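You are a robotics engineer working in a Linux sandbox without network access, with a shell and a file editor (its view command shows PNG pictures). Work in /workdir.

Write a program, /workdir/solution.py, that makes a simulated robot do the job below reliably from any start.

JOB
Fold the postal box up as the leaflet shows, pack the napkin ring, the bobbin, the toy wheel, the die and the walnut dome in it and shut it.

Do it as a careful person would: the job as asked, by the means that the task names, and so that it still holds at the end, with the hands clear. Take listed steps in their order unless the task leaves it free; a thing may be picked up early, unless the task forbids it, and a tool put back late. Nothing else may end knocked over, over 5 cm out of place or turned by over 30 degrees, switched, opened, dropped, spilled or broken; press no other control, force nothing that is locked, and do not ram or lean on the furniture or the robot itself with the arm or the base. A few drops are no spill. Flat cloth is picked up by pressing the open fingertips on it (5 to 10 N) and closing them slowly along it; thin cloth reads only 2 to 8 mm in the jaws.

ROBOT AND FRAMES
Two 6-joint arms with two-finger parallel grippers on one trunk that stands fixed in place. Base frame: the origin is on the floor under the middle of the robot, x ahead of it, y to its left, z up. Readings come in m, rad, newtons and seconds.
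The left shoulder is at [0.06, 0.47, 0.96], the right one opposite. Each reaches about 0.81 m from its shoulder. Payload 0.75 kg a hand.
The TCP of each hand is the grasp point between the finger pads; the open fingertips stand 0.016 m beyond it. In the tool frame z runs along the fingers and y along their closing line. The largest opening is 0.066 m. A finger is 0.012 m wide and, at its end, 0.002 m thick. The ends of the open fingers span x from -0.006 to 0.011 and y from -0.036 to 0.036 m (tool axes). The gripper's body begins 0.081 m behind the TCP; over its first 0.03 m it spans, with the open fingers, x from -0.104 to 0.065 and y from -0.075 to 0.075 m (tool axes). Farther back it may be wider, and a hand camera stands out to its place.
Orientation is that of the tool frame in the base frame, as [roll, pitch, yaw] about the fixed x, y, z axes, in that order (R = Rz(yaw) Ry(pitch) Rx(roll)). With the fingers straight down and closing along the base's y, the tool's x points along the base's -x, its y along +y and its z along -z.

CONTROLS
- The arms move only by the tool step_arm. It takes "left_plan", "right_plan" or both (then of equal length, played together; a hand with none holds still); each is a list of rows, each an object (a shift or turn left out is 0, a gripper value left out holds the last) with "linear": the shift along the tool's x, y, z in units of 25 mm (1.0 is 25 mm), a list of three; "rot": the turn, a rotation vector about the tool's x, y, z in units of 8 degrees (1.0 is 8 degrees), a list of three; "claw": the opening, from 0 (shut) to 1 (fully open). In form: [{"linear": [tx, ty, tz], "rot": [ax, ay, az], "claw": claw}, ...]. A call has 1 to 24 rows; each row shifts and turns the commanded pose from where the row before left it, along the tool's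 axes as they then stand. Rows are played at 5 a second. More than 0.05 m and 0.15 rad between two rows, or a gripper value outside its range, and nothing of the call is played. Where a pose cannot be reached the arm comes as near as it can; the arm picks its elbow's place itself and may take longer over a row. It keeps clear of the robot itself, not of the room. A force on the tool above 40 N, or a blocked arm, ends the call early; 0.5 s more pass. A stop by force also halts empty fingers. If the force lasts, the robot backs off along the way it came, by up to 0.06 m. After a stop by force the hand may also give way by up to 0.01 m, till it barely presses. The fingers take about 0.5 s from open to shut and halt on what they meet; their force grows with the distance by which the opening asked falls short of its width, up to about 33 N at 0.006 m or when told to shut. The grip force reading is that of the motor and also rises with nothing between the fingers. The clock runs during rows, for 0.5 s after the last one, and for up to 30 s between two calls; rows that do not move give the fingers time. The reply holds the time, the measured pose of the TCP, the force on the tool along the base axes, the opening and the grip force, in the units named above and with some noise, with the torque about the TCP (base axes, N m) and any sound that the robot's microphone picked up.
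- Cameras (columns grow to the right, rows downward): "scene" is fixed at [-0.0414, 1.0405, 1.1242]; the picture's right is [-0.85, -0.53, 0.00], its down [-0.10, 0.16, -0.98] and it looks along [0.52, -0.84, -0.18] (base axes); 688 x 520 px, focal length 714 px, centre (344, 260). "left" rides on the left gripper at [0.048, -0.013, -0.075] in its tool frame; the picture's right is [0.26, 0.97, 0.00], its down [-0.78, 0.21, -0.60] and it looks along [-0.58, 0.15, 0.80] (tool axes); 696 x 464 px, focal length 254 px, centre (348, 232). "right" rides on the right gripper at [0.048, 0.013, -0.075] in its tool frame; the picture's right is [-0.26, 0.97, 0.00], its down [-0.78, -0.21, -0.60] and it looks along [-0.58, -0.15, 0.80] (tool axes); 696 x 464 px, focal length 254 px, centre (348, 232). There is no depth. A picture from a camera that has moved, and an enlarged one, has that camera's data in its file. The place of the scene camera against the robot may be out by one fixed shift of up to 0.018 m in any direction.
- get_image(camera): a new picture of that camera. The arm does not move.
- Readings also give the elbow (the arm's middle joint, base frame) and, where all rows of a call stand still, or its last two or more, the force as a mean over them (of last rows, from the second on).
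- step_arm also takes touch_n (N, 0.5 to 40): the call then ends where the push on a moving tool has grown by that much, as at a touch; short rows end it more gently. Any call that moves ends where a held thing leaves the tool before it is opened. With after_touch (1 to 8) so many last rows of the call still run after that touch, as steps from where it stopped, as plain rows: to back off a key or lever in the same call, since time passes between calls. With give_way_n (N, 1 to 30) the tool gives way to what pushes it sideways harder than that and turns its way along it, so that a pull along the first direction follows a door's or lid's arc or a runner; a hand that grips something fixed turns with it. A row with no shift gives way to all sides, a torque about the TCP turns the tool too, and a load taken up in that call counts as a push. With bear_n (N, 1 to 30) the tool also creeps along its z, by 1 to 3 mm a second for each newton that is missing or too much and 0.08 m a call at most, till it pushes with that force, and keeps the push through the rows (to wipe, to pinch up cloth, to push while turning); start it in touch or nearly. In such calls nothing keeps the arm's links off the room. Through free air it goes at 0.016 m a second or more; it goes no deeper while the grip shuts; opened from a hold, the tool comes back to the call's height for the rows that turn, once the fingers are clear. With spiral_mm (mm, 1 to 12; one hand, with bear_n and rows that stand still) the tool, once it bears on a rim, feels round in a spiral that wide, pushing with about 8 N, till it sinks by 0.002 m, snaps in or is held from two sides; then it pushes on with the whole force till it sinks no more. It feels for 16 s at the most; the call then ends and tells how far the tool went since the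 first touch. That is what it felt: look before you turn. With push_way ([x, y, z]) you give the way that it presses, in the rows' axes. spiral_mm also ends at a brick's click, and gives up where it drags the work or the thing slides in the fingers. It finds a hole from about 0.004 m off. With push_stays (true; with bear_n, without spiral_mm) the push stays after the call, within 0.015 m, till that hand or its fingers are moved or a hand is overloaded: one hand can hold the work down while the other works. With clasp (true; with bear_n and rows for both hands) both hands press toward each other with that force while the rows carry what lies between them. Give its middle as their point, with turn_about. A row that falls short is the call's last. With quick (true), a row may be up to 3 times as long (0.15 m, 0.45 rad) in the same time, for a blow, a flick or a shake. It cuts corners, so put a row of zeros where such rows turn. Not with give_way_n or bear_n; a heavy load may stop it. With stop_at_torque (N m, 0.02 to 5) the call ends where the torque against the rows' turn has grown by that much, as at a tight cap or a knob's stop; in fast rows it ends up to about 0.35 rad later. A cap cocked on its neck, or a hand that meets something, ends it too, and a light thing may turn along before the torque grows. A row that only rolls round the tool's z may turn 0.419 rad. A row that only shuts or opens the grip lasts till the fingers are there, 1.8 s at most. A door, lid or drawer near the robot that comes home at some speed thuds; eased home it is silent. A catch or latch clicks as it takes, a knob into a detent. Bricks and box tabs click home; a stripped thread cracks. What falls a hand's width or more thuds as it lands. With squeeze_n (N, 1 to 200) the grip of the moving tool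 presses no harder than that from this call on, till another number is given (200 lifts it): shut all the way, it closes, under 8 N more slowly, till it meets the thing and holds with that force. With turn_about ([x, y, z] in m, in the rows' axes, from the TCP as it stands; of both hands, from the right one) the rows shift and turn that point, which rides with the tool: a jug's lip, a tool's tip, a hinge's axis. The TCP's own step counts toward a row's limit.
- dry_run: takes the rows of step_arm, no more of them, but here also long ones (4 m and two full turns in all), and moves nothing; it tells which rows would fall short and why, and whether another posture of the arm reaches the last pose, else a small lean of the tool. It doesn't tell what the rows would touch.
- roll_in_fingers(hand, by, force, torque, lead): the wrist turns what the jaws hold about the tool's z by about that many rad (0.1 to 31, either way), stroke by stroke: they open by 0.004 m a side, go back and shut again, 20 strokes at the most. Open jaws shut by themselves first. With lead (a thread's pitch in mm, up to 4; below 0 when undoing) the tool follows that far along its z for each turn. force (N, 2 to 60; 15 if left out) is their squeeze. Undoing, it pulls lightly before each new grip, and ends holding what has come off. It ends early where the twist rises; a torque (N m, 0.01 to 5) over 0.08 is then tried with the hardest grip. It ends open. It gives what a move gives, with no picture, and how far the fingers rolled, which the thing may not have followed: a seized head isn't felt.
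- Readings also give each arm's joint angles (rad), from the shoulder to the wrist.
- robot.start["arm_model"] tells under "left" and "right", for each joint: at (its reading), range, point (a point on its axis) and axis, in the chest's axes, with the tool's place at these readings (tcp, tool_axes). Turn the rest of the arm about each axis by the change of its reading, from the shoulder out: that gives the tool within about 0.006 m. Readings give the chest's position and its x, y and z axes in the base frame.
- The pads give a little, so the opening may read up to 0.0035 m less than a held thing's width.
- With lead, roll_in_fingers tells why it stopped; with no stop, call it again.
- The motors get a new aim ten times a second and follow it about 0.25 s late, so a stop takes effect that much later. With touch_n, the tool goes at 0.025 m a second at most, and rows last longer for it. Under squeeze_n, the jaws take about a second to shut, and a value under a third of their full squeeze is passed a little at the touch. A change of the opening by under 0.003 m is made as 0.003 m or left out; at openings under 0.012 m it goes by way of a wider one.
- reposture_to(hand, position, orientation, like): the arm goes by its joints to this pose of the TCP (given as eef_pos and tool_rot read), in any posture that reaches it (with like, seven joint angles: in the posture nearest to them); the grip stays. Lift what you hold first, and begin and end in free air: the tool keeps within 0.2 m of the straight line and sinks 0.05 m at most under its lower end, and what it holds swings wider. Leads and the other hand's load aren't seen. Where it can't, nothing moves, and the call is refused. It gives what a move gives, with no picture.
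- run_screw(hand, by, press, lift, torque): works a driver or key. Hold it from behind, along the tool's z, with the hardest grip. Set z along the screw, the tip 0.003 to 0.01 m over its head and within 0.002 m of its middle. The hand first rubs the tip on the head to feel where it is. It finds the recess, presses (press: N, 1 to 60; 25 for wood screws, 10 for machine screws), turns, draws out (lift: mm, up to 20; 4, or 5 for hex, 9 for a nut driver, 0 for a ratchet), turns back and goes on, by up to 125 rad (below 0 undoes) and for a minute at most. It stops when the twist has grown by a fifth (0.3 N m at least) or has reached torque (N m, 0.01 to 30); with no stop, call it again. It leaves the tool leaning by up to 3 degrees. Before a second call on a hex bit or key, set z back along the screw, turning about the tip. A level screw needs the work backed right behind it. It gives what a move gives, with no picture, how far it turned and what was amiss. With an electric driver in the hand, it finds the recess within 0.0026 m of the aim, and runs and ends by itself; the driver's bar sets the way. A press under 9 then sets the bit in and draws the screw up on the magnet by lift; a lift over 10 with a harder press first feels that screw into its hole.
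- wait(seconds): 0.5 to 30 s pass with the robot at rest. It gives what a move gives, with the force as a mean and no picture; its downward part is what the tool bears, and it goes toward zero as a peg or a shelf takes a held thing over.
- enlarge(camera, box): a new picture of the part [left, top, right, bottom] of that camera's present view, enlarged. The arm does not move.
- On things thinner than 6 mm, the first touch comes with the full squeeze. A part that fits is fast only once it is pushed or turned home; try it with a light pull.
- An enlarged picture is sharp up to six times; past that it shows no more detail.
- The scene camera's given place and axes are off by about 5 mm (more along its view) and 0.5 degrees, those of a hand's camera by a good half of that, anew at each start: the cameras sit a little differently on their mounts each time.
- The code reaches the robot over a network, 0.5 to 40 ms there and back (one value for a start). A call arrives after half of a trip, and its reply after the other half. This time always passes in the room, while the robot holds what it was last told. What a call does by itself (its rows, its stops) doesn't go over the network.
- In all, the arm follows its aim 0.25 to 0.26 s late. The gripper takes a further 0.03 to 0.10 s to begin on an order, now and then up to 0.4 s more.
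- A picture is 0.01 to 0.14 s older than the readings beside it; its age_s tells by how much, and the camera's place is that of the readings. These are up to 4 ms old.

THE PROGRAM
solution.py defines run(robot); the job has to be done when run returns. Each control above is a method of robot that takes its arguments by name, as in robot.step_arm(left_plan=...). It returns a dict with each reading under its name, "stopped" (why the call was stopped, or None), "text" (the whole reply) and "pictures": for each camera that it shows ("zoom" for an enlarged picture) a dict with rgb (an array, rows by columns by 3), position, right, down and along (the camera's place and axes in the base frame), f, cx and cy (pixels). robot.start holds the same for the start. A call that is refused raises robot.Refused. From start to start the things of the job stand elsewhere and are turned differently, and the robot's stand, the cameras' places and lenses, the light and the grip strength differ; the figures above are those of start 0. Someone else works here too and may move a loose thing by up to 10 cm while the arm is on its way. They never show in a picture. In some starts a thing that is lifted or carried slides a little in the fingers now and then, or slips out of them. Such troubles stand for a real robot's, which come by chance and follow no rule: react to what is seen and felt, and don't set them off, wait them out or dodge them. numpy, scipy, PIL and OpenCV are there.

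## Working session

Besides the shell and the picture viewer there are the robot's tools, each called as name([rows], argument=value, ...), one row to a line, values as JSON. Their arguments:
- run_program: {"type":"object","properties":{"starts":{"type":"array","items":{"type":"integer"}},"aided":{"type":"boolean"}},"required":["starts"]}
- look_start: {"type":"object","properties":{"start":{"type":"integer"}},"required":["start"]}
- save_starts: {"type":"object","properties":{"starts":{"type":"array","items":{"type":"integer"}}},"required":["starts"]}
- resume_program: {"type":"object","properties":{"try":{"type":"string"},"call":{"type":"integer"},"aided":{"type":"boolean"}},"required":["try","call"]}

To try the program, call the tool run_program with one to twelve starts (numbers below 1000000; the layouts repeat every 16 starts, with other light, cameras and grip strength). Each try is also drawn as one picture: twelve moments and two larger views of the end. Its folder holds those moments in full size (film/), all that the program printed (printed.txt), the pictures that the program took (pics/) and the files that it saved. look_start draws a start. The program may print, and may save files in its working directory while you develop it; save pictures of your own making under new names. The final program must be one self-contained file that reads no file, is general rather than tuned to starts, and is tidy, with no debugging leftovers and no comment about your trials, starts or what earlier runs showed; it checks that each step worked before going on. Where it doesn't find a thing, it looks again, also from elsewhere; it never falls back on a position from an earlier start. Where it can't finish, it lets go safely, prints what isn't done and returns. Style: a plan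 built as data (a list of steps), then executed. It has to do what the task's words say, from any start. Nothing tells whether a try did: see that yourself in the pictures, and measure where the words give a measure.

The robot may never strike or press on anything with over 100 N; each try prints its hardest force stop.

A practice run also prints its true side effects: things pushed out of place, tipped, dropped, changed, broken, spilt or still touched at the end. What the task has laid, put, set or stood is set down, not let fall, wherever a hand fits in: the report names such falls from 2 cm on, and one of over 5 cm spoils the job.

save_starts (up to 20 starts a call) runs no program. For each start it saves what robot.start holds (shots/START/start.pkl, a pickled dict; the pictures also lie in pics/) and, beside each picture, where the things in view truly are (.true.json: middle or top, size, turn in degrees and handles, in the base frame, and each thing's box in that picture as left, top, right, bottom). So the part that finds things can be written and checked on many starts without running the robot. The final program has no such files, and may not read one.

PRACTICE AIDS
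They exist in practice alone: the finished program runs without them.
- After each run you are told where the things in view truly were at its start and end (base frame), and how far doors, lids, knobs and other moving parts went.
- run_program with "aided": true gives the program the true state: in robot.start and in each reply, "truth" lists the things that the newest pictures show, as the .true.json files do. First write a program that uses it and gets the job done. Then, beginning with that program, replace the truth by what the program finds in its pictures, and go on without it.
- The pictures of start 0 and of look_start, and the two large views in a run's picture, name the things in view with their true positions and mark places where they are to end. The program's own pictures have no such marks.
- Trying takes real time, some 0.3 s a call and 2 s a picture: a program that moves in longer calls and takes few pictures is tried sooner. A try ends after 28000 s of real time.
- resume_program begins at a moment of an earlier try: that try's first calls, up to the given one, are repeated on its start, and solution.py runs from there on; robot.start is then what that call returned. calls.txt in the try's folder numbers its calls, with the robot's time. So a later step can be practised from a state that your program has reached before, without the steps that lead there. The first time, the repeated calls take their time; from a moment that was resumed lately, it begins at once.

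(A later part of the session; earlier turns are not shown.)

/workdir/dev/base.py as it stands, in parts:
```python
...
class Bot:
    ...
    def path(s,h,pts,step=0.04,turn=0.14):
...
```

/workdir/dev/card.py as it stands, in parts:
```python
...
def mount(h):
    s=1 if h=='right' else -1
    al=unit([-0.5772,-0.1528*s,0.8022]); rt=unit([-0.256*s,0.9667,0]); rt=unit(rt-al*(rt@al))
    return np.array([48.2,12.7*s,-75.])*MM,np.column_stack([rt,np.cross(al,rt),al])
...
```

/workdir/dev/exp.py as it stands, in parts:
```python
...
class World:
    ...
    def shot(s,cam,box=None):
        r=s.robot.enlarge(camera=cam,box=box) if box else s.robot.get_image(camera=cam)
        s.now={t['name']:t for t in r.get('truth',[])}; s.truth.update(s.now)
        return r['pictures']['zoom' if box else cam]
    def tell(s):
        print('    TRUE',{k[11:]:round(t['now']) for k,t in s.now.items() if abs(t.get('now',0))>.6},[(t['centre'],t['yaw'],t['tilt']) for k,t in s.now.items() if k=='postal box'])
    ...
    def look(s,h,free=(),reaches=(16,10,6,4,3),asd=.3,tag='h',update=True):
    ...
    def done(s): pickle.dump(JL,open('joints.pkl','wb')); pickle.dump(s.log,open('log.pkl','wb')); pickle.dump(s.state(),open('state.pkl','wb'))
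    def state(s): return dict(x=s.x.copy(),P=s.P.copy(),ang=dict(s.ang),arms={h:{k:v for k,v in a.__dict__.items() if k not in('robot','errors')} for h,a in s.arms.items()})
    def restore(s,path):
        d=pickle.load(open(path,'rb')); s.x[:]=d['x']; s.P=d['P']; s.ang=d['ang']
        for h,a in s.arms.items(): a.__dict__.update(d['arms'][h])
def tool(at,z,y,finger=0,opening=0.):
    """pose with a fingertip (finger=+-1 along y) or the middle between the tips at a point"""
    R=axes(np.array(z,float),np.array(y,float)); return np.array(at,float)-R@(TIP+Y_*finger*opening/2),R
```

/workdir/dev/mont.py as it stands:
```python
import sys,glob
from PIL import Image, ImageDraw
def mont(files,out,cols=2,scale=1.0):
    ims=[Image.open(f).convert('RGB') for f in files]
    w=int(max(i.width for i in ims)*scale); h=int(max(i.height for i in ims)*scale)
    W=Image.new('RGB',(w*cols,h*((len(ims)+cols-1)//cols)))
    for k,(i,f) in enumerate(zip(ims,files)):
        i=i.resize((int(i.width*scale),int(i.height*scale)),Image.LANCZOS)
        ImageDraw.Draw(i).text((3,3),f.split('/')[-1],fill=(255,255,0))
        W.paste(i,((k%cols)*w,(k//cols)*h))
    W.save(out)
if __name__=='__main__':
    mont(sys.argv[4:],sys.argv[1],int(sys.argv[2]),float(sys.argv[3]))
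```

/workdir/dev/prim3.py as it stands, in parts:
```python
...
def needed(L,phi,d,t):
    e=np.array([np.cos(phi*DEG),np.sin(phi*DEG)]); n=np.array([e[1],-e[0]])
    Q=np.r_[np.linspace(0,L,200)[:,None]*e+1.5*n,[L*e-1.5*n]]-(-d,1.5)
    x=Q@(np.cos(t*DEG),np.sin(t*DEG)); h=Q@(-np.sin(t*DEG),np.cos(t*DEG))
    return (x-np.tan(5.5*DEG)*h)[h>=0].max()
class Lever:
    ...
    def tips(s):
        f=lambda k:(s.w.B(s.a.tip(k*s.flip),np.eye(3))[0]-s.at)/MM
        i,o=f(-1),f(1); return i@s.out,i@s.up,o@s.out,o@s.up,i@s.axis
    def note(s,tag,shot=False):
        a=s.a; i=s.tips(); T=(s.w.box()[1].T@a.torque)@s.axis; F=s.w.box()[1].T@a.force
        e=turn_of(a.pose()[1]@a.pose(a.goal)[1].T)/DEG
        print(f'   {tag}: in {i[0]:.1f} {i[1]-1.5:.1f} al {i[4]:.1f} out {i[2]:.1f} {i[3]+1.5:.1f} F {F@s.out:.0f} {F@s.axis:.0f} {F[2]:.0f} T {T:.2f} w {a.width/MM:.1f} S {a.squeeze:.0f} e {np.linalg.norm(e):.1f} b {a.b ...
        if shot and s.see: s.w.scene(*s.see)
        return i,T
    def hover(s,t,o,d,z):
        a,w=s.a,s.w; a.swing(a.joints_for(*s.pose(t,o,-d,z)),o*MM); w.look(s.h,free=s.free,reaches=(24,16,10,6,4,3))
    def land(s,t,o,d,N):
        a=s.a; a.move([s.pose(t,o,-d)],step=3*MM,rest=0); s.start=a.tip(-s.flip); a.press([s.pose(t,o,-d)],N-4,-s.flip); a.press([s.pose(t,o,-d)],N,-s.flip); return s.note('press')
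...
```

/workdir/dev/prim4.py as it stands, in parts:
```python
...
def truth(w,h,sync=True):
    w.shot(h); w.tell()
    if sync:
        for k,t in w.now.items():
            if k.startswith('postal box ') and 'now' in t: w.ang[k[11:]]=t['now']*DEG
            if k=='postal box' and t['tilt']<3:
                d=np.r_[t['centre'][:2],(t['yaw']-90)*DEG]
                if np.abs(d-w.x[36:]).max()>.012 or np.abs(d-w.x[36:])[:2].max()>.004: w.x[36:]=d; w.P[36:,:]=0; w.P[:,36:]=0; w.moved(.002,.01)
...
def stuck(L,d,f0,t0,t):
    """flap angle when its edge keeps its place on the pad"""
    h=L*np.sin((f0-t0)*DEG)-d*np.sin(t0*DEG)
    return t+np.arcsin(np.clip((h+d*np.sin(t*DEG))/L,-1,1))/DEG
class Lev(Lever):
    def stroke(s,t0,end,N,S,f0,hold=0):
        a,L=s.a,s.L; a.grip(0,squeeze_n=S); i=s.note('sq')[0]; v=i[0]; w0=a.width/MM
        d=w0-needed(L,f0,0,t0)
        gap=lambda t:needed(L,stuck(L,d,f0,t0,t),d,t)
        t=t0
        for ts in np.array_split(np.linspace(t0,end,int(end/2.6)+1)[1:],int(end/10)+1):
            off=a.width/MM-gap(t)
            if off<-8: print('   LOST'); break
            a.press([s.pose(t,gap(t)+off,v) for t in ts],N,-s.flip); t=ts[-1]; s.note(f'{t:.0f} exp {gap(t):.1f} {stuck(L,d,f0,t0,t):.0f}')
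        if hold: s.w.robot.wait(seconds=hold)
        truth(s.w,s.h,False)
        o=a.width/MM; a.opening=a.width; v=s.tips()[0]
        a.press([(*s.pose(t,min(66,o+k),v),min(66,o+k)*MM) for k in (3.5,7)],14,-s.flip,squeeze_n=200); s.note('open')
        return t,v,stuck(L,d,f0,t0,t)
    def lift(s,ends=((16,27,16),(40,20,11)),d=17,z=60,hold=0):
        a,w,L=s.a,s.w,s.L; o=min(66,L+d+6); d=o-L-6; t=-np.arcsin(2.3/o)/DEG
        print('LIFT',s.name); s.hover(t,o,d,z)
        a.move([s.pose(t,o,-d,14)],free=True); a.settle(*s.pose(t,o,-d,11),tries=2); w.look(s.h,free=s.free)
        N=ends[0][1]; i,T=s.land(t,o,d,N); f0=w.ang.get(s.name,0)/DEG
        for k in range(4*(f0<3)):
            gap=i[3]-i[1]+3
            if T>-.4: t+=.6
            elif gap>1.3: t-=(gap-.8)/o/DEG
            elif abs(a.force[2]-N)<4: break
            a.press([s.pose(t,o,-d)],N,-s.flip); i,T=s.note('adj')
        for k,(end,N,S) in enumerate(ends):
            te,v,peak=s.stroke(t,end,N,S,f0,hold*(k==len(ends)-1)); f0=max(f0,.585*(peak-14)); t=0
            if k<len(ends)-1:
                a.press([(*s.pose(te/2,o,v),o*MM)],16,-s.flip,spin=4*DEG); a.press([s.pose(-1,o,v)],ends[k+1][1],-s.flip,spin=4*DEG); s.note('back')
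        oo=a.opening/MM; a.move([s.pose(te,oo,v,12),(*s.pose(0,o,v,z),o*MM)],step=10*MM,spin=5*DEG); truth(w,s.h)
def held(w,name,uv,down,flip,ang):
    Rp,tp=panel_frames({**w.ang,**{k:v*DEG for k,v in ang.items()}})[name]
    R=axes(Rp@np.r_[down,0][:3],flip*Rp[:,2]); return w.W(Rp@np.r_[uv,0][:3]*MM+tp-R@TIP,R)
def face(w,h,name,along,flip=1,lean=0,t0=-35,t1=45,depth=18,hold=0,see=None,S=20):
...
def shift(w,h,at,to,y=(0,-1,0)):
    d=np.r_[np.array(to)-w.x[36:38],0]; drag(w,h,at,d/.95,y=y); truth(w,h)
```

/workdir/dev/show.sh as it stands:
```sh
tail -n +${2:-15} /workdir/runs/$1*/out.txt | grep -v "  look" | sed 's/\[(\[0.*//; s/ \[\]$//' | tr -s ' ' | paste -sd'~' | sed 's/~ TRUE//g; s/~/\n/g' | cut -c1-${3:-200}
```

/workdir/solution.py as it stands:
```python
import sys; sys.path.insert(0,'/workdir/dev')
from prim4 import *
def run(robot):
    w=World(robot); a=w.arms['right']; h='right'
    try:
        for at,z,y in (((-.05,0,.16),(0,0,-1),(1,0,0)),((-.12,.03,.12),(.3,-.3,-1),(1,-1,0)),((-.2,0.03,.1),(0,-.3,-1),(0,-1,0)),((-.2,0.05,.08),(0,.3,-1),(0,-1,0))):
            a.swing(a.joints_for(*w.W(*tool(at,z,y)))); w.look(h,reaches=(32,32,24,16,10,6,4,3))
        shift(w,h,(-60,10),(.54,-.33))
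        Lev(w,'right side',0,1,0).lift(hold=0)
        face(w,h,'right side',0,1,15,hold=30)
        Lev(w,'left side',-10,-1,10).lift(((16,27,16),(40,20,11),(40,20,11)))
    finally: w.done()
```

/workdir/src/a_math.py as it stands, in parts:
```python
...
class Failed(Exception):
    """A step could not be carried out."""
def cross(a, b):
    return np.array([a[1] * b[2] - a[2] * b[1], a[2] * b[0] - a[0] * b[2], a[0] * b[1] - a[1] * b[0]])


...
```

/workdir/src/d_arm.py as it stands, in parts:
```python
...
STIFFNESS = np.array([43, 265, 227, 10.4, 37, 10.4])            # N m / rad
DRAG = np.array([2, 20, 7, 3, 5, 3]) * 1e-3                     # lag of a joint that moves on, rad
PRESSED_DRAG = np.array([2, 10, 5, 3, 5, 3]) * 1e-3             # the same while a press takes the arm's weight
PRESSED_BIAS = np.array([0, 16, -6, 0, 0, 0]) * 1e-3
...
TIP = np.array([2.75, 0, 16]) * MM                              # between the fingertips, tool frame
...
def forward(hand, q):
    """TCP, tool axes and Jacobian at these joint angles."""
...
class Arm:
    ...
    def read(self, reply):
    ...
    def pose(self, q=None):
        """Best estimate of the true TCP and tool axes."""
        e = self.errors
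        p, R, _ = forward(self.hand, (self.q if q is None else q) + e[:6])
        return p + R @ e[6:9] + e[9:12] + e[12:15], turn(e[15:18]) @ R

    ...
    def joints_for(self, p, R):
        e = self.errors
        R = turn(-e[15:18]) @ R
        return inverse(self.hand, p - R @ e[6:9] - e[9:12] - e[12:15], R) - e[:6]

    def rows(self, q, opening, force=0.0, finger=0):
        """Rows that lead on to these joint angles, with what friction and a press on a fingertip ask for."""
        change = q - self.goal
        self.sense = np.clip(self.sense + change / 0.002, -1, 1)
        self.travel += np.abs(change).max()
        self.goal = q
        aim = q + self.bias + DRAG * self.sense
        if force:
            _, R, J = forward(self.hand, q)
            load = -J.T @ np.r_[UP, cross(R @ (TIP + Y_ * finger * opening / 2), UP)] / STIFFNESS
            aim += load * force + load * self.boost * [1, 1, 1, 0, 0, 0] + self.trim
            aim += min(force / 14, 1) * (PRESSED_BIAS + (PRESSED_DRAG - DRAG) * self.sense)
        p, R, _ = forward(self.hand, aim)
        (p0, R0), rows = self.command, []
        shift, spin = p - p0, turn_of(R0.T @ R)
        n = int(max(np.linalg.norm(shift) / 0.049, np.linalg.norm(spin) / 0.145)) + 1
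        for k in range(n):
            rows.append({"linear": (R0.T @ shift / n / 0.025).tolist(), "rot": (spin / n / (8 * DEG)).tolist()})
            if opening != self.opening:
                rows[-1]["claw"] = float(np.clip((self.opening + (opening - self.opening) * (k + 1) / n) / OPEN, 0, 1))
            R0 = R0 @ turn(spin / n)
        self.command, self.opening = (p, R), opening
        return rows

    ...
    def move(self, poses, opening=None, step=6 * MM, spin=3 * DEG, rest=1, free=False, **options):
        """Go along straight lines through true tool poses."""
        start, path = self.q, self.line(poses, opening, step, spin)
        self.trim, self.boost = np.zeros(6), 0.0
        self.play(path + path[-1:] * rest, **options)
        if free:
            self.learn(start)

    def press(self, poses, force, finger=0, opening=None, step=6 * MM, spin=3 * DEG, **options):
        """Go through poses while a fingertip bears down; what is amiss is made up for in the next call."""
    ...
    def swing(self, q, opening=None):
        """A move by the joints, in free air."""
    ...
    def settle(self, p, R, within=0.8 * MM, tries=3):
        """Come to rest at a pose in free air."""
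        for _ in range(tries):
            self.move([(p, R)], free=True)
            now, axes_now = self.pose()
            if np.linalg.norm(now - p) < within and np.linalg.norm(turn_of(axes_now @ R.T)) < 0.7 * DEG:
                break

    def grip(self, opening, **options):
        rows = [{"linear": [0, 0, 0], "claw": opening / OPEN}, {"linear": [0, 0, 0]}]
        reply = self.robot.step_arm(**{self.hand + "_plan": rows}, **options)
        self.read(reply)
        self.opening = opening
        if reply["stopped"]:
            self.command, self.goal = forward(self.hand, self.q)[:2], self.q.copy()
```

run_program(starts=[14], aided=true)

```text
start 14: the program crashed; ended at 53 s after 35 calls; force stops 1, the hardest at 40 N; side effects: post box is still touched; picture: runs/024_start14/film.png
truly, at the start (base frame, m): postal box middle [0.531, -0.196, 0.741], turned -175.0 degrees; napkin ring middle [0.456, 0.033, 0.754], turned -90.0 degrees; postal box inside top [0.531, -0.197, 0.743], turned -175.0 degrees; bobbin middle [0.549, 0.169, 0.756], turned -86.0 degrees; toy wheel middle [0.604, 0.059, 0.75], turned -82.0 degrees; die middle [0.572, 0.23, 0.755], turned -72.0 degrees; walnut dome middle [0.642, 0.137, 0.754], turned -84.0 degrees; postal box right side middle [0.428, -0.205, 0.741], turned to 0.0 degrees (shut 90.0, open 0.0); postal box right front ear middle [0.418, -0.095, 0.741], turned to -0.0 degrees (shut 90.0, open 0.0); postal box right back ear middle [0.438, -0.312, 0.741], turned to 0.0 degrees (shut 90.0, open 0.0); postal box front wall middle [0.521, -0.088, 0.741], turned to -0.0 degrees (shut 90.0, open 0.0); postal box wall top middle [0.519, -0.063, 0.741], turned to 0.0 degrees (shut 90.0,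 open 0.0); postal box inner wall middle [0.517, -0.039, 0.741], turned to 0.0 degrees (shut 90.0, open 0.0); postal box back wall middle [0.54, -0.304, 0.741], turned to -0.0 degrees (shut 90.0, open 0.0); brass corner pin middle [0.347, 0.433, 0.788], turned -90.0 degrees; brass corner pin middle [0.299, 0.433, 0.788], turned -90.0 degrees
truly, at the end (base frame, m): postal box middle [0.537, -0.332, 0.741], turned -174.0 degrees; napkin ring middle [0.456, 0.033, 0.754], turned -90.0 degrees; postal box inside top [0.538, -0.333, 0.743], turned -174.0 degrees; bobbin middle [0.549, 0.169, 0.756], turned -86.0 degrees; toy wheel middle [0.604, 0.059, 0.75], turned -82.0 degrees; die middle [0.572, 0.23, 0.755], turned -72.0 degrees; walnut dome middle [0.642, 0.137, 0.754], turned -84.0 degrees; postal box right side middle [0.435, -0.342, 0.743], turned to 5.1 degrees (shut 90.0, open 0.0); postal box right front ear middle [0.424, -0.232, 0.743], turned to -0.0 degrees (shut 90.0, open 0.0); postal box right back ear middle [0.446, -0.449, 0.744], turned to 0.3 degrees (shut 90.0, open 0.0); postal box front wall middle [0.527, -0.224, 0.742], turned to 0.3 degrees (shut 90.0, open 0.0); postal box back wall middle [0.548, -0.439, 0.742], turned to 0.0 degrees (shut 90.0, open 0.0); postal box wall top middle [0.524, -0.199, 0.742], turned to -0.0 degrees (shut 90.0, open 0.0); postal box inner wall middle [0.522, -0.175, 0.742], turned to -0.0 degrees (shut 90.0, open 0.0); postal box left side middle [0.64, -0.322, 0.742], turned to 0.3 degrees (shut 90.0, open 0.0); postal box right lid wing middle [0.465, -0.554, 0.742], turned to 0.2 degrees (shut 90.0, open 0.0)
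truly, parts that move: postal box right side turns from 90 (shut) to 0 (open) degrees: 0 at the start, 0 to 11.8 on the way, 5.1 at the end; postal box right front ear turns from 90 (shut) to 0 (open) degrees: -0 at the start, -0 to -0 on the way, -0 at the end; postal box right back ear turns from 90 (shut) to 0 (open) degrees: 0 at the start, 0 to 0.3 on the way, 0.3 at the end; postal box front wall turns from 90 (shut) to 0 (open) degrees: -0 at the start, -0 to 0.4 on the way, 0.3 at the end; postal box wall top turns from 90 (shut) to 0 (open) degrees: 0 at the start, 0 to 0 on the way, -0 at the end; postal box inner wall turns from 90 (shut) to 0 (open) degrees: 0 at the start, 0 to 0 on the way, -0 at the end; postal box back wall turns from 90 (shut) to 0 (open) degrees: -0 at the start, -0 to 0.2 on the way, 0 at the end; postal box left side turns from 90 (shut) to 0 (open) degrees: 0 at the start, 0 to 0.3 on the way, 0.3 at the end
Traceback (most recent call last):
  File "solution.py", line 9, in run
    Lev(w,'right side',0,1,0).lift(hold=0)
    ~~~~~~~~~~~~~~~~~~~~~~~~~~~~~~^^^^^^^^
  File "/workdir/dev/prim4.py", line 42, in lift
    te,v,peak=s.stroke(t,end,N,S,f0,hold*(k==len(ends)-1)); f0=max(f0,.585*(peak-14)); t=0
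              ~~~~~~~~^^^^^^^^^^^^^^^^^^^^^^^^^^^^^^^^^^^^
  File "/workdir/dev/prim4.py", line 24, in stroke
    a.press([s.pose(t,gap(t)+off,v) for t in ts],N,-s.flip); t=ts[-1]; s.note(f'{t:.0f} exp {gap(t):.1f} {stuck(L,d,f0,t0,t):.0f}')
    ~~~~~~~^^^^^^^^^^^^^^^^^^^^^^^^^^^^^^^^^^^^^^^^^^^^^^^^
  File "/workdir/src/d_arm.py", line 174, in press
    self.play([(q, o, force, finger) for q, o in zip(qs, openings)], **options)
    ~~~~~~~~~^^^^^^^^^^^^^^^^^^^^^^^^^^^^^^^^^^^^^^^^^^^^^^^^^^^^^^^^^^^^^^^^^^
  File "/workdir/dev/exp.py", line 10, in play
    try: _play(self,rows,**o)
         ~~~~~^^^^^^^^^^^^^^^
  File "/workdir/src/d_arm.py", line 134, in play
    raise Failed(f"the {self.hand} arm was {reply['stopped']}")
exp.Failed: the right arm was stopped in row 3 (right hand): the force on the tool passed its limit at 40 N (the readings are from after the stop); the commanded pose is now the measured one
```

```bash
cd /workdir; bash dev/show.sh 024 18 160
```

```text
 TRUE {}  {} 
LIFT right side {}  {} 
 press: in -16.4 -0.1 al 0.1 out 49.5 0.7 F -5 -1 22 T -0.94 w 66.0 S 0 e 0.5 b 7 
 adj: in -16.4 -0.1 al 0.0 out 49.5 0.7 F -7 1 22 T -1.02 w 66.0 S 0 e 0.3 b 10 
 adj: in -16.3 -0.1 al 0.1 out 49.6 0.7 F -7 -1 28 T -1.09 w 66.0 S 0 e 0.2 b 9 
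 sq: in -13.6 -0.3 al -0.0 out 46.1 0.7 F -8 0 30 T -1.16 w 59.8 S 14 e 0.2 b 9 
 7 exp 59.1 13: in -13.9 -0.2 al -0.0 out 44.8 9.2 F 11 -1 33 T -1.11 w 59.1 S 14 e 0.9 b 6 
```

```bash
cd /workdir; python - <<'E'
s=open('src/d_arm.py').read()
old=s[s.index("        aim = q + self.bias + DRAG * self.sense\n"):s.index("        p, R, _ = forward(self.hand, aim)")]
new='''        aim = q + self.bias + DRAG * self.sense
        if force:
            _, R, J = forward(self.hand, q)
            load = -J.T @ np.r_[UP, cross(R @ (TIP + Y_ * finger * opening / 2), UP)] / STIFFNESS
            extra = self.trim + PRESSED_DRAG * self.sense
            lifting = np.linalg.lstsq(J.T, STIFFNESS * extra, rcond=0.02)[0][2]
            aim = q + self.bias + min(force / 14, 1) * PRESSED_BIAS + extra
            aim += load * force + load * (self.boost + lifting) * [1, 1, 1, 0, 0, 0]
'''
s=s.replace(old,new)
open('src/d_arm.py','w').write(s)
E
sed -i 's/(16,27,16)/(16,24,16)/' solution.py dev/prim4.py
```

```text
(no output)
```

run_program(starts=[14], aided=true)

```text
start 14: the program crashed; ended at 53 s after 35 calls; force stops 1, the hardest at 40 N; side effects: post box is still touched; picture: runs/025_start14/film.png
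truly, at the start (base frame, m): postal box middle [0.531, -0.196, 0.741], turned -175.0 degrees; napkin ring middle [0.456, 0.033, 0.754], turned -90.0 degrees; postal box inside top [0.531, -0.197, 0.743], turned -175.0 degrees; bobbin middle [0.549, 0.169, 0.756], turned -86.0 degrees; toy wheel middle [0.604, 0.059, 0.75], turned -82.0 degrees; die middle [0.572, 0.23, 0.755], turned -72.0 degrees; walnut dome middle [0.642, 0.137, 0.754], turned -84.0 degrees; postal box right side middle [0.428, -0.205, 0.741], turned to 0.0 degrees (shut 90.0, open 0.0); postal box right front ear middle [0.418, -0.095, 0.741], turned to -0.0 degrees (shut 90.0, open 0.0); postal box right back ear middle [0.438, -0.312, 0.741], turned to 0.0 degrees (shut 90.0, open 0.0); postal box front wall middle [0.521, -0.088, 0.741], turned to -0.0 degrees (shut 90.0, open 0.0); postal box wall top middle [0.519, -0.063, 0.741], turned to 0.0 degrees (shut 90.0, open 0.0); postal box inner wall middle [0.517, -0.039, 0.741], turned to 0.0 degrees (shut 90.0, open 0.0); postal box back wall middle [0.54, -0.304, 0.741], turned to -0.0 degrees (shut 90.0, open 0.0); brass corner pin middle [0.347, 0.433, 0.788], turned -90.0 degrees; brass corner pin middle [0.299, 0.433, 0.788], turned -90.0 degrees
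truly, at the end (base frame, m): postal box middle [0.524, -0.333, 0.741], turned -170.0 degrees; napkin ring middle [0.456, 0.033, 0.754], turned -90.0 degrees; postal box inside top [0.524, -0.335, 0.743], turned -170.0 degrees; bobbin middle [0.549, 0.169, 0.756], turned -86.0 degrees; toy wheel middle [0.604, 0.059, 0.75], turned -82.0 degrees; die middle [0.572, 0.23, 0.755], turned -72.0 degrees; walnut dome middle [0.642, 0.137, 0.754], turned -84.0 degrees; postal box right side middle [0.422, -0.35, 0.743], turned to 3.0 degrees (shut 90.0, open 0.0); postal box right front ear middle [0.404, -0.242, 0.743], turned to 0.3 degrees (shut 90.0, open 0.0); postal box right back ear middle [0.44, -0.456, 0.743], turned to 0.5 degrees (shut 90.0, open 0.0); postal box front wall middle [0.505, -0.226, 0.742], turned to 0.3 degrees (shut 90.0, open 0.0); postal box back wall middle [0.542, -0.44, 0.742], turned to 0.1 degrees (shut 90.0, open 0.0); postal box wall top middle [0.501, -0.202, 0.742], turned to -0.1 degrees (shut 90.0, open 0.0); postal box inner wall middle [0.497, -0.178, 0.742], turned to -0.0 degrees (shut 90.0, open 0.0); postal box left side middle [0.625, -0.316, 0.742], turned to 0.5 degrees (shut 90.0, open 0.0); postal box left front ear middle [0.607, -0.207, 0.742], turned to 0.3 degrees (shut 90.0, open 0.0)
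truly, parts that move: postal box right side turns from 90 (shut) to 0 (open) degrees: 0 at the start, 0 to 11.6 on the way, 3 at the end; postal box right front ear turns from 90 (shut) to 0 (open) degrees: -0 at the start, -0 to 0.3 on the way, 0.3 at the end; postal box right back ear turns from 90 (shut) to 0 (open) degrees: 0 at the start, 0 to 0.5 on the way, 0.5 at the end; postal box front wall turns from 90 (shut) to 0 (open) degrees: -0 at the start, -0 to 0.4 on the way, 0.3 at the end; postal box wall top turns from 90 (shut) to 0 (open) degrees: 0 at the start, -0.1 to 0 on the way, -0.1 at the end; postal box inner wall turns from 90 (shut) to 0 (open) degrees: 0 at the start, 0 to 0 on the way, -0 at the end; postal box back wall turns from 90 (shut) to 0 (open) degrees: -0 at the start, -0 to 0.2 on the way, 0.1 at the end; postal box left side turns from 90 (shut) to 0 (open) degrees: 0 at the start, 0 to 0.5 on the way, 0.5 at the end
Traceback (most recent call last):
  File "solution.py", line 9, in run
    Lev(w,'right side',0,1,0).lift(hold=0)
    ~~~~~~~~~~~~~~~~~~~~~~~~~~~~~~^^^^^^^^
  File "/workdir/dev/prim4.py", line 42, in lift
    te,v,peak=s.stroke(t,end,N,S,f0,hold*(k==len(ends)-1)); f0=max(f0,.585*(peak-14)); t=0
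              ~~~~~~~~^^^^^^^^^^^^^^^^^^^^^^^^^^^^^^^^^^^^
  File "/workdir/dev/prim4.py", line 28, in stroke
    a.press([(*s.pose(t,min(66,o+k),v),min(66,o+k)*MM) for k in (3.5,7)],14,-s.flip,squeeze_n=200); s.note('open')
    ~~~~~~~^^^^^^^^^^^^^^^^^^^^^^^^^^^^^^^^^^^^^^^^^^^^^^^^^^^^^^^^^^^^^^^^^^^^^^^^^^^^^^^^^^^^^^^
  File "/workdir/src/d_arm.py", line 176, in press
    self.play([(q, o, force, finger) for q, o in zip(qs, openings)], **options)
    ~~~~~~~~~^^^^^^^^^^^^^^^^^^^^^^^^^^^^^^^^^^^^^^^^^^^^^^^^^^^^^^^^^^^^^^^^^^
  File "/workdir/dev/exp.py", line 10, in play
    try: _play(self,rows,**o)
         ~~~~~^^^^^^^^^^^^^^^
  File "/workdir/src/d_arm.py", line 136, in play
    raise Failed(f"the {self.hand} arm was {reply['stopped']}")
exp.Failed: the right arm was stopped in row 3 (right hand): the force on the tool passed its limit at 40 N (the readings are from after the stop); the commanded pose is now the measured one
```

```bash
cd /workdir; bash dev/show.sh 025 18 160
```

```text
 TRUE {}  {} 
LIFT right side {}  {} 
 press: in -15.4 -0.1 al -0.5 out 50.6 0.9 F -1 -2 21 T -0.62 w 66.0 S 0 e 0.8 b 5 
 sq: in -12.2 -0.1 al -0.3 out 44.8 1.0 F -2 -1 22 T -0.91 w 57.0 S 15 e 0.5 b 5 
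 7 exp 57.0 14: in -12.7 -0.2 al -0.4 out 43.3 9.1 F 15 -2 26 T -0.81 w 56.4 S 15 e 0.7 b 4 
 16 exp 56.0 26: in -9.6 0.1 al -0.4 out 18.9 10.2 F -3 1 14 T -0.19 w 29.4 S 0 e 2.5 b 10  {'right side': 3} 
```

```bash
cd /workdir; cat >> dev/prim4.py <<'E'
class Counted:
    """counts the robot's calls so that a try can be resumed at a mark"""
    def __init__(s,robot,n=0): s.r=robot; s.n=n; s.start=robot.start; s.Refused=robot.Refused
    def __getattr__(s,k):
        def call(**o):
            s.n+=1; return getattr(s.r,k)(**o)
        return call
def mark(w):
    pickle.dump(w.state(),open(f'mark{w.robot.n}.pkl','wb')); print('MARK',w.robot.n)
def begin(robot,run=None,call=0):
    if run: robot.start['pictures']={}
    w=World(Counted(robot,call))
    if run: w.restore(glob.glob(f'/workdir/runs/{run}_*/mark{call}.pkl')[0])
    return w
def zoom(w,h,at,half=40,tag='z'):
    """hand camera close-up round a point of the tool frame (mm)"""
    a=w.arms[h]; Y=(np.array(at)*MM-a.mount[0])@a.mount[1]; px=np.array([348,232])+254*Y[:2]/Y[2]
    p=w.shot(h,[int(px[0]-half*1.5),int(px[1]-half),int(px[0]+half*1.5),int(px[1]+half)]); w.n+=1; cv2.imwrite(f'v{w.n:03d}_{tag}.png',p['rgb'][...,::-1]); w.tell()
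def calibrate(w,h='right'):
    a=w.arms[h]
    for at,z,y in (((-.05,0,.16),(0,0,-1),(1,0,0)),((-.12,.03,.12),(.3,-.3,-1),(1,-1,0)),((-.2,0.03,.1),(0,-.3,-1),(0,-1,0)),((-.2,0.05,.08),(0,.3,-1),(0,-1,0))):
        a.swing(a.joints_for(*w.W(*tool(at,z,y)))); w.look(h,reaches=(32,32,24,16,10,6,4,3))
E
cat > solution.py <<'E'
import sys; sys.path.insert(0,'/workdir/dev')
from prim4 import *
def run(robot):
    w=begin(robot); a=w.arms['right']; h='right'
    try:
        calibrate(w); shift(w,h,(-60,10),(.54,-.33)); mark(w)
        s=Lev(w,'right side',0,1,0); o=66; d=17; t=-2; N=24
        s.hover(t,o,d,60); a.move([s.pose(t,o,-d,14)],free=True); a.settle(*s.pose(t,o,-d,11),tries=2); w.look(s.h,free=s.free)
        s.land(t,o,d,N); Z=lambda:zoom(w,h,(3,a.width/MM/2,16),22); Z()
        a.grip(0,squeeze_n=16); v=s.note('sq')[0][0]; Z()
        for t in (1,4,7,10,13,16):
            a.press([s.pose(t,a.width/MM,v)],N,-1); s.note(t); Z()
    finally: w.done()
E
```

```text
(no output)
```

run_program(starts=[14], aided=true)

```text
start 14: the program crashed; ended at 56 s after 44 calls; force stops 1, the hardest at 40 N; side effects: post box is still touched; picture: runs/026_start14/film.png
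truly, at the start (base frame, m): postal box middle [0.531, -0.196, 0.741], turned -175.0 degrees; napkin ring middle [0.456, 0.033, 0.754], turned -90.0 degrees; postal box inside top [0.531, -0.197, 0.743], turned -175.0 degrees; bobbin middle [0.549, 0.169, 0.756], turned -86.0 degrees; toy wheel middle [0.604, 0.059, 0.75], turned -82.0 degrees; die middle [0.572, 0.23, 0.755], turned -72.0 degrees; walnut dome middle [0.642, 0.137, 0.754], turned -84.0 degrees; postal box right side middle [0.428, -0.205, 0.741], turned to 0.0 degrees (shut 90.0, open 0.0); postal box right front ear middle [0.418, -0.095, 0.741], turned to -0.0 degrees (shut 90.0, open 0.0); postal box right back ear middle [0.438, -0.312, 0.741], turned to 0.0 degrees (shut 90.0, open 0.0); postal box front wall middle [0.521, -0.088, 0.741], turned to -0.0 degrees (shut 90.0, open 0.0); postal box wall top middle [0.519, -0.063, 0.741], turned to 0.0 degrees (shut 90.0, open 0.0); postal box inner wall middle [0.517, -0.039, 0.741], turned to 0.0 degrees (shut 90.0, open 0.0); postal box back wall middle [0.54, -0.304, 0.741], turned to -0.0 degrees (shut 90.0, open 0.0); brass corner pin middle [0.347, 0.433, 0.788], turned -90.0 degrees; brass corner pin middle [0.299, 0.433, 0.788], turned -90.0 degrees
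truly, at the end (base frame, m): postal box middle [0.522, -0.335, 0.741], turned -170.0 degrees; napkin ring middle [0.456, 0.033, 0.754], turned -90.0 degrees; postal box inside top [0.522, -0.337, 0.743], turned -170.0 degrees; bobbin middle [0.549, 0.169, 0.756], turned -86.0 degrees; toy wheel middle [0.604, 0.059, 0.75], turned -82.0 degrees; die middle [0.572, 0.23, 0.755], turned -72.0 degrees; walnut dome middle [0.642, 0.137, 0.754], turned -84.0 degrees; postal box right side middle [0.42, -0.353, 0.742], turned to 0.3 degrees (shut 90.0, open 0.0); postal box right front ear middle [0.402, -0.244, 0.742], turned to 0.3 degrees (shut 90.0, open 0.0); postal box right back ear middle [0.439, -0.459, 0.742], turned to 0.5 degrees (shut 90.0, open 0.0); postal box front wall middle [0.504, -0.229, 0.742], turned to 0.2 degrees (shut 90.0, open 0.0); postal box back wall middle [0.54, -0.442, 0.742], turned to 0.1 degrees (shut 90.0, open 0.0); postal box wall top middle [0.499, -0.204, 0.742], turned to -0.1 degrees (shut 90.0, open 0.0); postal box left side middle [0.624, -0.318, 0.742], turned to 0.5 degrees (shut 90.0, open 0.0); postal box inner wall middle [0.495, -0.18, 0.742], turned to -0.0 degrees (shut 90.0, open 0.0); postal box left front ear middle [0.605, -0.209, 0.742], turned to 0.3 degrees (shut 90.0, open 0.0)
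truly, parts that move: postal box right side turns from 90 (shut) to 0 (open) degrees: 0 at the start, 0 to 11 on the way, 0.3 at the end; postal box right front ear turns from 90 (shut) to 0 (open) degrees: -0 at the start, -0 to 0.3 on the way, 0.3 at the end; postal box right back ear turns from 90 (shut) to 0 (open) degrees: 0 at the start, 0 to 0.5 on the way, 0.5 at the end; postal box front wall turns from 90 (shut) to 0 (open) degrees: -0 at the start, -0 to 0.5 on the way, 0.2 at the end; postal box wall top turns from 90 (shut) to 0 (open) degrees: 0 at the start, -0.1 to 0 on the way, -0.1 at the end; postal box inner wall turns from 90 (shut) to 0 (open) degrees: 0 at the start, 0 to 0 on the way, -0 at the end; postal box back wall turns from 90 (shut) to 0 (open) degrees: -0 at the start, -0 to 0.1 on the way, 0.1 at the end; postal box left side turns from 90 (shut) to 0 (open) degrees: 0 at the start, 0 to 0.5 on the way, 0.5 at the end
Traceback (most recent call last):
  File "solution.py", line 12, in run
    a.press([s.pose(t,a.width/MM,v)],N,-1); s.note(t); Z()
    ~~~~~~~^^^^^^^^^^^^^^^^^^^^^^^^^^^^^^^
  File "/workdir/src/d_arm.py", line 176, in press
    self.play([(q, o, force, finger) for q, o in zip(qs, openings)], **options)
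    ~~~~~~~~~^^^^^^^^^^^^^^^^^^^^^^^^^^^^^^^^^^^^^^^^^^^^^^^^^^^^^^^^^^^^^^^^^^
  File "/workdir/dev/exp.py", line 10, in play
    try: _play(self,rows,**o)
         ~~~~~^^^^^^^^^^^^^^^
  File "/workdir/src/d_arm.py", line 136, in play
    raise Failed(f"the {self.hand} arm was {reply['stopped']}")
exp.Failed: the right arm was stopped in row 3 (right hand): the force on the tool passed its limit at 40 N (the readings are from after the stop); the commanded pose is now the measured one
```

```bash
cd /workdir; bash dev/show.sh 026 18 160; python dev/mont.py pics/a.png 4 0.5 runs/026*/v*_z.png
```

```text
 TRUE {}  {} 
MARK 20 {}  {} 
 press: in -15.2 -0.2 al -0.6 out 50.8 1.0 F 0 -0 19 T -0.59 w 66.0 S 1 e 0.7 b 5  {} 
 sq: in -11.4 -0.3 al -0.1 out 44.9 1.1 F 0 -1 21 T -0.79 w 56.4 S 14 e 0.6 b 5  {} 
 1: in -11.4 -0.3 al -0.0 out 45.0 3.3 F 11 -1 25 T -0.71 w 56.4 S 14 e 0.6 b 5  {'right side': 3} 
 4: in -11.5 -0.4 al 0.0 out 44.5 6.4 F 14 -1 24 T -0.72 w 56.1 S 15 e 0.4 b 5  {'right side': 8} 
 7: in -13.1 -0.3 al -0.2 out 42.4 9.0 F 14 -0 24 T -0.76 w 55.9 S 14 e 0.5 b 5  {'right side': 11} 
 10: in -7.5 0.0 al 0.2 out 23.2 7.7 F -2 -0 15 T -0.18 w 31.1 S 1 e 1.5 b 10  {} 
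 13: in 2.2 -0.2 al -0.8 out 2.2 2.8 F 1 -0 22 T -0.03 w 0.0 S 0 e 0.6 b 10  {} 
```

View /workdir/pics/a.png

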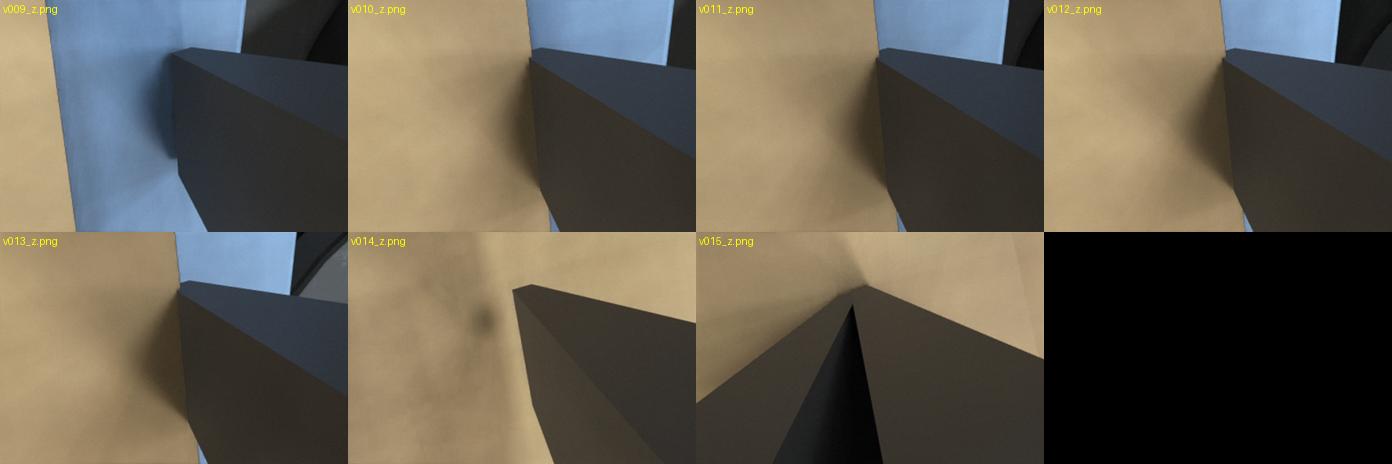

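```bash
cd /workdir; python - <<'E'
s=open('dev/prim4.py').read()
a=s.index("class Lev(Lever):"); b=s.index("def held(")
new='''class Lev(Lever):
    def outer(s,t,o,v,z=-1.5):
        z+=4.8*abs(np.sin(s.lean*DEG)); return s.pose(t,o,v-o*np.cos(t*DEG),z-o*np.sin(t*DEG))
    def stroke(s,t0,end,N,S,f0,hold=0):
        a,L=s.a,s.L; a.grip(max(0,a.width-14*MM),squeeze_n=S); i=s.note('sq')[0]; v=i[0]; w0=a.width/MM
        d=w0-needed(L,f0,0,t0)
        gap=lambda t:needed(L,stuck(L,d,f0,t0,t),d,t)
        t=t0
        for ts in np.array_split(np.linspace(t0,end,int((end-t0)/2.6)+1)[1:],int(end/11)+(end>20)):
            off=a.width/MM-gap(t)
            a.press([(*s.pose(t,gap(t)+off,v),(gap(t)+off-7)*MM) for t in ts],N,-s.flip); t=ts[-1]; s.note(f'{t:.0f} exp {gap(t):.1f} {stuck(L,d,f0,t0,t):.0f}')
            if a.width/MM-gap(t)-off<-4.5: 
                p,R=a.pose(); a.move([(p+UP*.03,R)]); raise Failed('lost the edge')
        if hold: s.w.robot.wait(seconds=hold)
        truth(s.w,s.h,False)
        o=a.width/MM; a.opening=a.width; v=s.tips()[0]
        a.press([(*s.pose(t,min(66,o+k),v),min(66,o+k)*MM) for k in (3.5,7)],14,-s.flip,squeeze_n=200); s.note('open')
        return t,v,stuck(L,d,f0,t0,t)
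    def lift(s,ends=((16,24,16),(40,20,11)),d=16,z=60,hold=0):
        a,w,L=s.a,s.w,s.L; o=min(66,L+d+8); d=o-L-8; f0=w.ang.get(s.name,0)/DEG
        print('LIFT',s.name); a.swing(a.joints_for(*s.outer(-6,o,L+4,z)),o*MM); w.look(s.h,free=s.free,reaches=(24,16,10,6,4,3))
        a.move([s.outer(-6,o,L+4,10)],free=True); a.settle(*s.outer(-6,o,L+4,8),tries=1); w.look(s.h,free=s.free)
        a.move([s.outer(-6,o,L+4)],step=3*MM,rest=0); a.press([s.outer(-6,o,L+4)],6,s.flip); s.note('touch')
        a.press([(*s.outer(-6,L+d,L-.5),(L+d)*MM)],6,s.flip); i=s.note('close')[0]
        t=-np.arcsin(3/(L+d))/DEG; N=ends[0][1]
        a.press([s.outer(t,L+d,i[2])],N-6,-s.flip*.3); s.note('both'); a.press([s.outer(t,L+d,i[2])],N,-s.flip*.6); s.note('press')
        for k,(end,N,S) in enumerate(ends):
            te,v,peak=s.stroke(t,end,N,S,f0,hold*(k==len(ends)-1)); f0=max(f0,.585*(peak-14)); t=0
            if k<len(ends)-1:
                a.press([(*s.pose(te/2,o,v),o*MM)],16,-s.flip,spin=4*DEG); a.press([s.pose(-1,o,v)],ends[k+1][1],-s.flip,spin=4*DEG); s.note('back')
        oo=a.opening/MM; a.move([s.pose(te,oo,v,12),(*s.pose(0,o,v,z),o*MM)],step=10*MM,spin=5*DEG); truth(w,s.h)
'''
open('dev/prim4.py','w').write(s[:a]+new+s[b:])
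E
cat > solution.py <<'E'
import sys; sys.path.insert(0,'/workdir/dev')
from prim4 import *
def run(robot):
    w=begin(robot,'026',20); a=w.arms['right']; h='right'
    try:
        Lev(w,'right side',0,1,0).lift(hold=0); mark(w)
        face(w,h,'right side',0,1,15,hold=30); mark(w)
        Lev(w,'left side',-10,-1,10).lift(((16,24,16),(40,20,11),(40,20,11))); mark(w)
    except Failed as e: print('FAILED',e)
    finally: w.done()
E
```

```text
(no output)
```

resume_program(try="026_start14", call=20, aided=true)

```text
start 14: the program ran to its end; ended at 54 s after 14 calls; force stops 0; side effects: none; picture: runs/027_start14/film.png
truly, at the start (base frame, m): postal box middle [0.531, -0.196, 0.741], turned -175.0 degrees; napkin ring middle [0.456, 0.033, 0.754], turned -90.0 degrees; postal box inside top [0.531, -0.197, 0.743], turned -175.0 degrees; bobbin middle [0.549, 0.169, 0.756], turned -86.0 degrees; toy wheel middle [0.604, 0.059, 0.75], turned -82.0 degrees; die middle [0.572, 0.23, 0.755], turned -72.0 degrees; walnut dome middle [0.642, 0.137, 0.754], turned -84.0 degrees; postal box right side middle [0.428, -0.205, 0.741], turned to 0.0 degrees (shut 90.0, open 0.0); postal box right front ear middle [0.418, -0.095, 0.741], turned to -0.0 degrees (shut 90.0, open 0.0); postal box right back ear middle [0.438, -0.312, 0.741], turned to 0.0 degrees (shut 90.0, open 0.0); postal box front wall middle [0.521, -0.088, 0.741], turned to -0.0 degrees (shut 90.0, open 0.0); postal box wall top middle [0.519, -0.063, 0.741], turned to 0.0 degrees (shut 90.0, open 0.0); postal box inner wall middle [0.517, -0.039, 0.741], turned to 0.0 degrees (shut 90.0, open 0.0); postal box back wall middle [0.54, -0.304, 0.741], turned to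 -0.0 degrees (shut 90.0, open 0.0); brass corner pin middle [0.347, 0.433, 0.788], turned -90.0 degrees; brass corner pin middle [0.299, 0.433, 0.788], turned -90.0 degrees
truly, at the end (base frame, m): postal box middle [0.536, -0.335, 0.741], turned -172.0 degrees; napkin ring middle [0.456, 0.033, 0.754], turned -90.0 degrees; postal box inside top [0.536, -0.337, 0.743], turned -172.0 degrees; bobbin middle [0.549, 0.169, 0.756], turned -86.0 degrees; toy wheel middle [0.604, 0.059, 0.75], turned -82.0 degrees; die middle [0.572, 0.23, 0.755], turned -72.0 degrees; walnut dome middle [0.642, 0.137, 0.754], turned -84.0 degrees; postal box right side middle [0.434, -0.35, 0.742], turned to 0.1 degrees (shut 90.0, open 0.0); postal box right front ear middle [0.418, -0.241, 0.742], turned to 0.3 degrees (shut 90.0, open 0.0); postal box right back ear middle [0.449, -0.456, 0.742], turned to 0.4 degrees (shut 90.0, open 0.0); postal box front wall middle [0.52, -0.228, 0.742], turned to 0.3 degrees (shut 90.0, open 0.0); postal box back wall middle [0.551, -0.443, 0.742], turned to 0.0 degrees (shut 90.0, open 0.0); postal box wall top middle [0.517, -0.204, 0.742], turned to -0.1 degrees (shut 90.0, open 0.0); postal box inner wall middle [0.513, -0.179, 0.742], turned to -0.0 degrees (shut 90.0, open 0.0); postal box left side middle [0.638, -0.321, 0.742], turned to 0.3 degrees (shut 90.0, open 0.0); postal box right lid wing middle [0.473, -0.561, 0.742], turned to 0.0 degrees (shut 90.0, open 0.0)
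truly, parts that move: postal box right side turns from 90 (shut) to 0 (open) degrees: 0 at the start, 0 to 0.3 on the way, 0.1 at the end; postal box right front ear turns from 90 (shut) to 0 (open) degrees: -0 at the start, -0 to 0.3 on the way, 0.3 at the end; postal box right back ear turns from 90 (shut) to 0 (open) degrees: 0 at the start, 0 to 0.4 on the way, 0.4 at the end; postal box front wall turns from 90 (shut) to 0 (open) degrees: -0 at the start, -0 to 0.5 on the way, 0.3 at the end; postal box wall top turns from 90 (shut) to 0 (open) degrees: 0 at the start, -0.1 to 0 on the way, -0.1 at the end; postal box inner wall turns from 90 (shut) to 0 (open) degrees: 0 at the start, 0 to 0 on the way, -0 at the end; postal box back wall turns from 90 (shut) to 0 (open) degrees: -0 at the start, -0 to 0.1 on the way, 0 at the end; postal box left side turns from 90 (shut) to 0 (open) degrees: 0 at the start, 0 to 0.3 on the way, 0.3 at the end
```

```bash
cd /workdir; bash dev/show.sh 027 1 160
```

```text
LIFT right side {}  {} 
 touch: in -16.9 3.7 al 0.6 out 48.8 0.2 F 5 -1 5 T 0.25 w 66.0 S 1 e 0.4 b 1 
 close: in -18.6 5.5 al 1.5 out 39.0 1.9 F 3 0 2 T 0.07 w 58.0 S 0 e 0.6 b 3 
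 both: in -17.0 -0.1 al 1.2 out 40.3 0.2 F 2 0 17 T -0.37 w 57.3 S 0 e 0.4 b 4 
 press: in -16.9 -0.2 al 1.1 out 41.3 0.2 F 2 2 21 T -0.80 w 58.2 S 1 e 0.5 b 6 
 sq: in -15.8 -0.2 al 1.0 out 39.1 0.3 F 0 1 23 T -0.85 w 55.0 S 14 e 0.5 b 6 
 16 exp 54.1 25: in -15.1 -0.0 al 0.8 out 31.6 15.5 F 9 2 26 T -0.58 w 48.3 S 0 e 1.1 b 4 
FAILED lost the edge
```

```bash
cd /workdir; python - <<'E'
s=open('dev/prim4.py').read()
s=s.replace("a.grip(max(0,a.width-14*MM),squeeze_n=S)","a.grip(0,squeeze_n=S)")
s=s.replace("a.press([(*s.pose(t,gap(t)+off,v),(gap(t)+off-7)*MM) for t in ts],N,-s.flip)","a.press([s.pose(t,gap(t)+off,v) for t in ts],N,-s.flip)")
s=s.replace("L+4,","L+3.2,").replace("L+4)","L+3.2)")
s=s.replace("a.press([s.outer(-6,o,L+3.2)],6,s.flip); s.note('touch')","a.press([s.outer(-6,o,L+3.2)],8,s.flip); s.note('touch')")
s=s.replace("a.press([(*s.outer(-6,L+d,L-.5),(L+d)*MM)],6,s.flip); i=s.note('close')[0]","a.grip((L+d)*MM); i=s.note('close')[0]")
open('dev/prim4.py','w').write(s)
s=open('src/d_arm.py').read()
s=s.replace("cross(R @ (TIP + Y_ * finger * opening / 2), UP)","cross(R @ (TIP + Y_ * finger * self.width / 2), UP)")
open('src/d_arm.py','w').write(s)
E
```

```text
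(no output)
```

resume_program(try="026_start14", call=20, aided=true)

```text
start 14: the program ran to its end; ended at 54 s after 14 calls; force stops 0; side effects: none; picture: runs/028_start14/film.png
truly, at the start (base frame, m): postal box middle [0.531, -0.196, 0.741], turned -175.0 degrees; napkin ring middle [0.456, 0.033, 0.754], turned -90.0 degrees; postal box inside top [0.531, -0.197, 0.743], turned -175.0 degrees; bobbin middle [0.549, 0.169, 0.756], turned -86.0 degrees; toy wheel middle [0.604, 0.059, 0.75], turned -82.0 degrees; die middle [0.572, 0.23, 0.755], turned -72.0 degrees; walnut dome middle [0.642, 0.137, 0.754], turned -84.0 degrees; postal box right side middle [0.428, -0.205, 0.741], turned to 0.0 degrees (shut 90.0, open 0.0); postal box right front ear middle [0.418, -0.095, 0.741], turned to -0.0 degrees (shut 90.0, open 0.0); postal box right back ear middle [0.438, -0.312, 0.741], turned to 0.0 degrees (shut 90.0, open 0.0); postal box front wall middle [0.521, -0.088, 0.741], turned to -0.0 degrees (shut 90.0, open 0.0); postal box wall top middle [0.519, -0.063, 0.741], turned to 0.0 degrees (shut 90.0, open 0.0); postal box inner wall middle [0.517, -0.039, 0.741], turned to 0.0 degrees (shut 90.0, open 0.0); postal box back wall middle [0.54, -0.304, 0.741], turned to -0.0 degrees (shut 90.0, open 0.0); brass corner pin middle [0.347, 0.433, 0.788], turned -90.0 degrees; brass corner pin middle [0.299, 0.433, 0.788], turned -90.0 degrees
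truly, at the end (base frame, m): postal box middle [0.518, -0.337, 0.741], turned -171.0 degrees; napkin ring middle [0.456, 0.033, 0.754], turned -90.0 degrees; postal box inside top [0.519, -0.339, 0.743], turned -171.0 degrees; bobbin middle [0.549, 0.169, 0.756], turned -86.0 degrees; toy wheel middle [0.604, 0.059, 0.75], turned -82.0 degrees; die middle [0.572, 0.23, 0.755], turned -72.0 degrees; walnut dome middle [0.642, 0.137, 0.754], turned -84.0 degrees; postal box right side middle [0.417, -0.354, 0.742], turned to 0.2 degrees (shut 90.0, open 0.0); postal box right front ear middle [0.399, -0.245, 0.742], turned to 0.3 degrees (shut 90.0, open 0.0); postal box right back ear middle [0.434, -0.46, 0.742], turned to 0.4 degrees (shut 90.0, open 0.0); postal box front wall middle [0.501, -0.23, 0.742], turned to 0.1 degrees (shut 90.0, open 0.0); postal box back wall middle [0.536, -0.444, 0.742], turned to 0.0 degrees (shut 90.0, open 0.0); postal box wall top middle [0.497, -0.206, 0.742], turned to -0.1 degrees (shut 90.0, open 0.0); postal box inner wall middle [0.493, -0.182, 0.742], turned to -0.0 degrees (shut 90.0, open 0.0); postal box left side middle [0.62, -0.321, 0.742], turned to 0.3 degrees (shut 90.0, open 0.0); postal box left back ear middle [0.637, -0.427, 0.742], turned to 0.3 degrees (shut 90.0, open 0.0)
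truly, parts that move: postal box right side turns from 90 (shut) to 0 (open) degrees: 0 at the start, 0 to 0.3 on the way, 0.2 at the end; postal box right front ear turns from 90 (shut) to 0 (open) degrees: -0 at the start, -0 to 0.3 on the way, 0.3 at the end; postal box right back ear turns from 90 (shut) to 0 (open) degrees: 0 at the start, 0 to 0.4 on the way, 0.4 at the end; postal box front wall turns from 90 (shut) to 0 (open) degrees: -0 at the start, -0 to 0.3 on the way, 0.1 at the end; postal box wall top turns from 90 (shut) to 0 (open) degrees: 0 at the start, -0.1 to 0 on the way, -0.1 at the end; postal box inner wall turns from 90 (shut) to 0 (open) degrees: 0 at the start, 0 to 0 on the way, -0 at the end; postal box back wall turns from 90 (shut) to 0 (open) degrees: -0 at the start, -0 to 0.1 on the way, 0 at the end; postal box left back ear turns from 90 (shut) to 0 (open) degrees: 0.3 at the start, 0.3 to 0.3 on the way, 0.3 at the end
```

```bash
cd /workdir; bash dev/show.sh 028 1 160
```

```text
LIFT right side {}  {} 
 touch: in -18.3 3.9 al -0.2 out 47.4 0.2 F 3 -1 4 T 0.08 w 66.0 S 0 e 0.3 b 2 
 close: in -14.3 3.1 al -0.2 out 43.6 0.2 F 3 -1 3 T 0.12 w 58.2 S 1 e 0.3 b 2 
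 both: in -13.8 0.2 al -0.6 out 43.4 0.2 F 0 -1 15 T 0.27 w 57.3 S 0 e 0.1 b 4 
 press: in -13.8 -0.1 al -0.6 out 44.3 0.3 F 0 -2 18 T -0.74 w 58.2 S 3 e 0.5 b 7 
 sq: in -12.7 -0.2 al -0.6 out 43.0 0.4 F 1 -1 21 T -0.82 w 55.7 S 15 e 0.6 b 7 
 16 exp 54.8 25: in -3.8 0.3 al -0.8 out 20.0 9.4 F -4 0 19 T -0.30 w 24.6 S 1 e 1.6 b 10 
FAILED lost the edge
```

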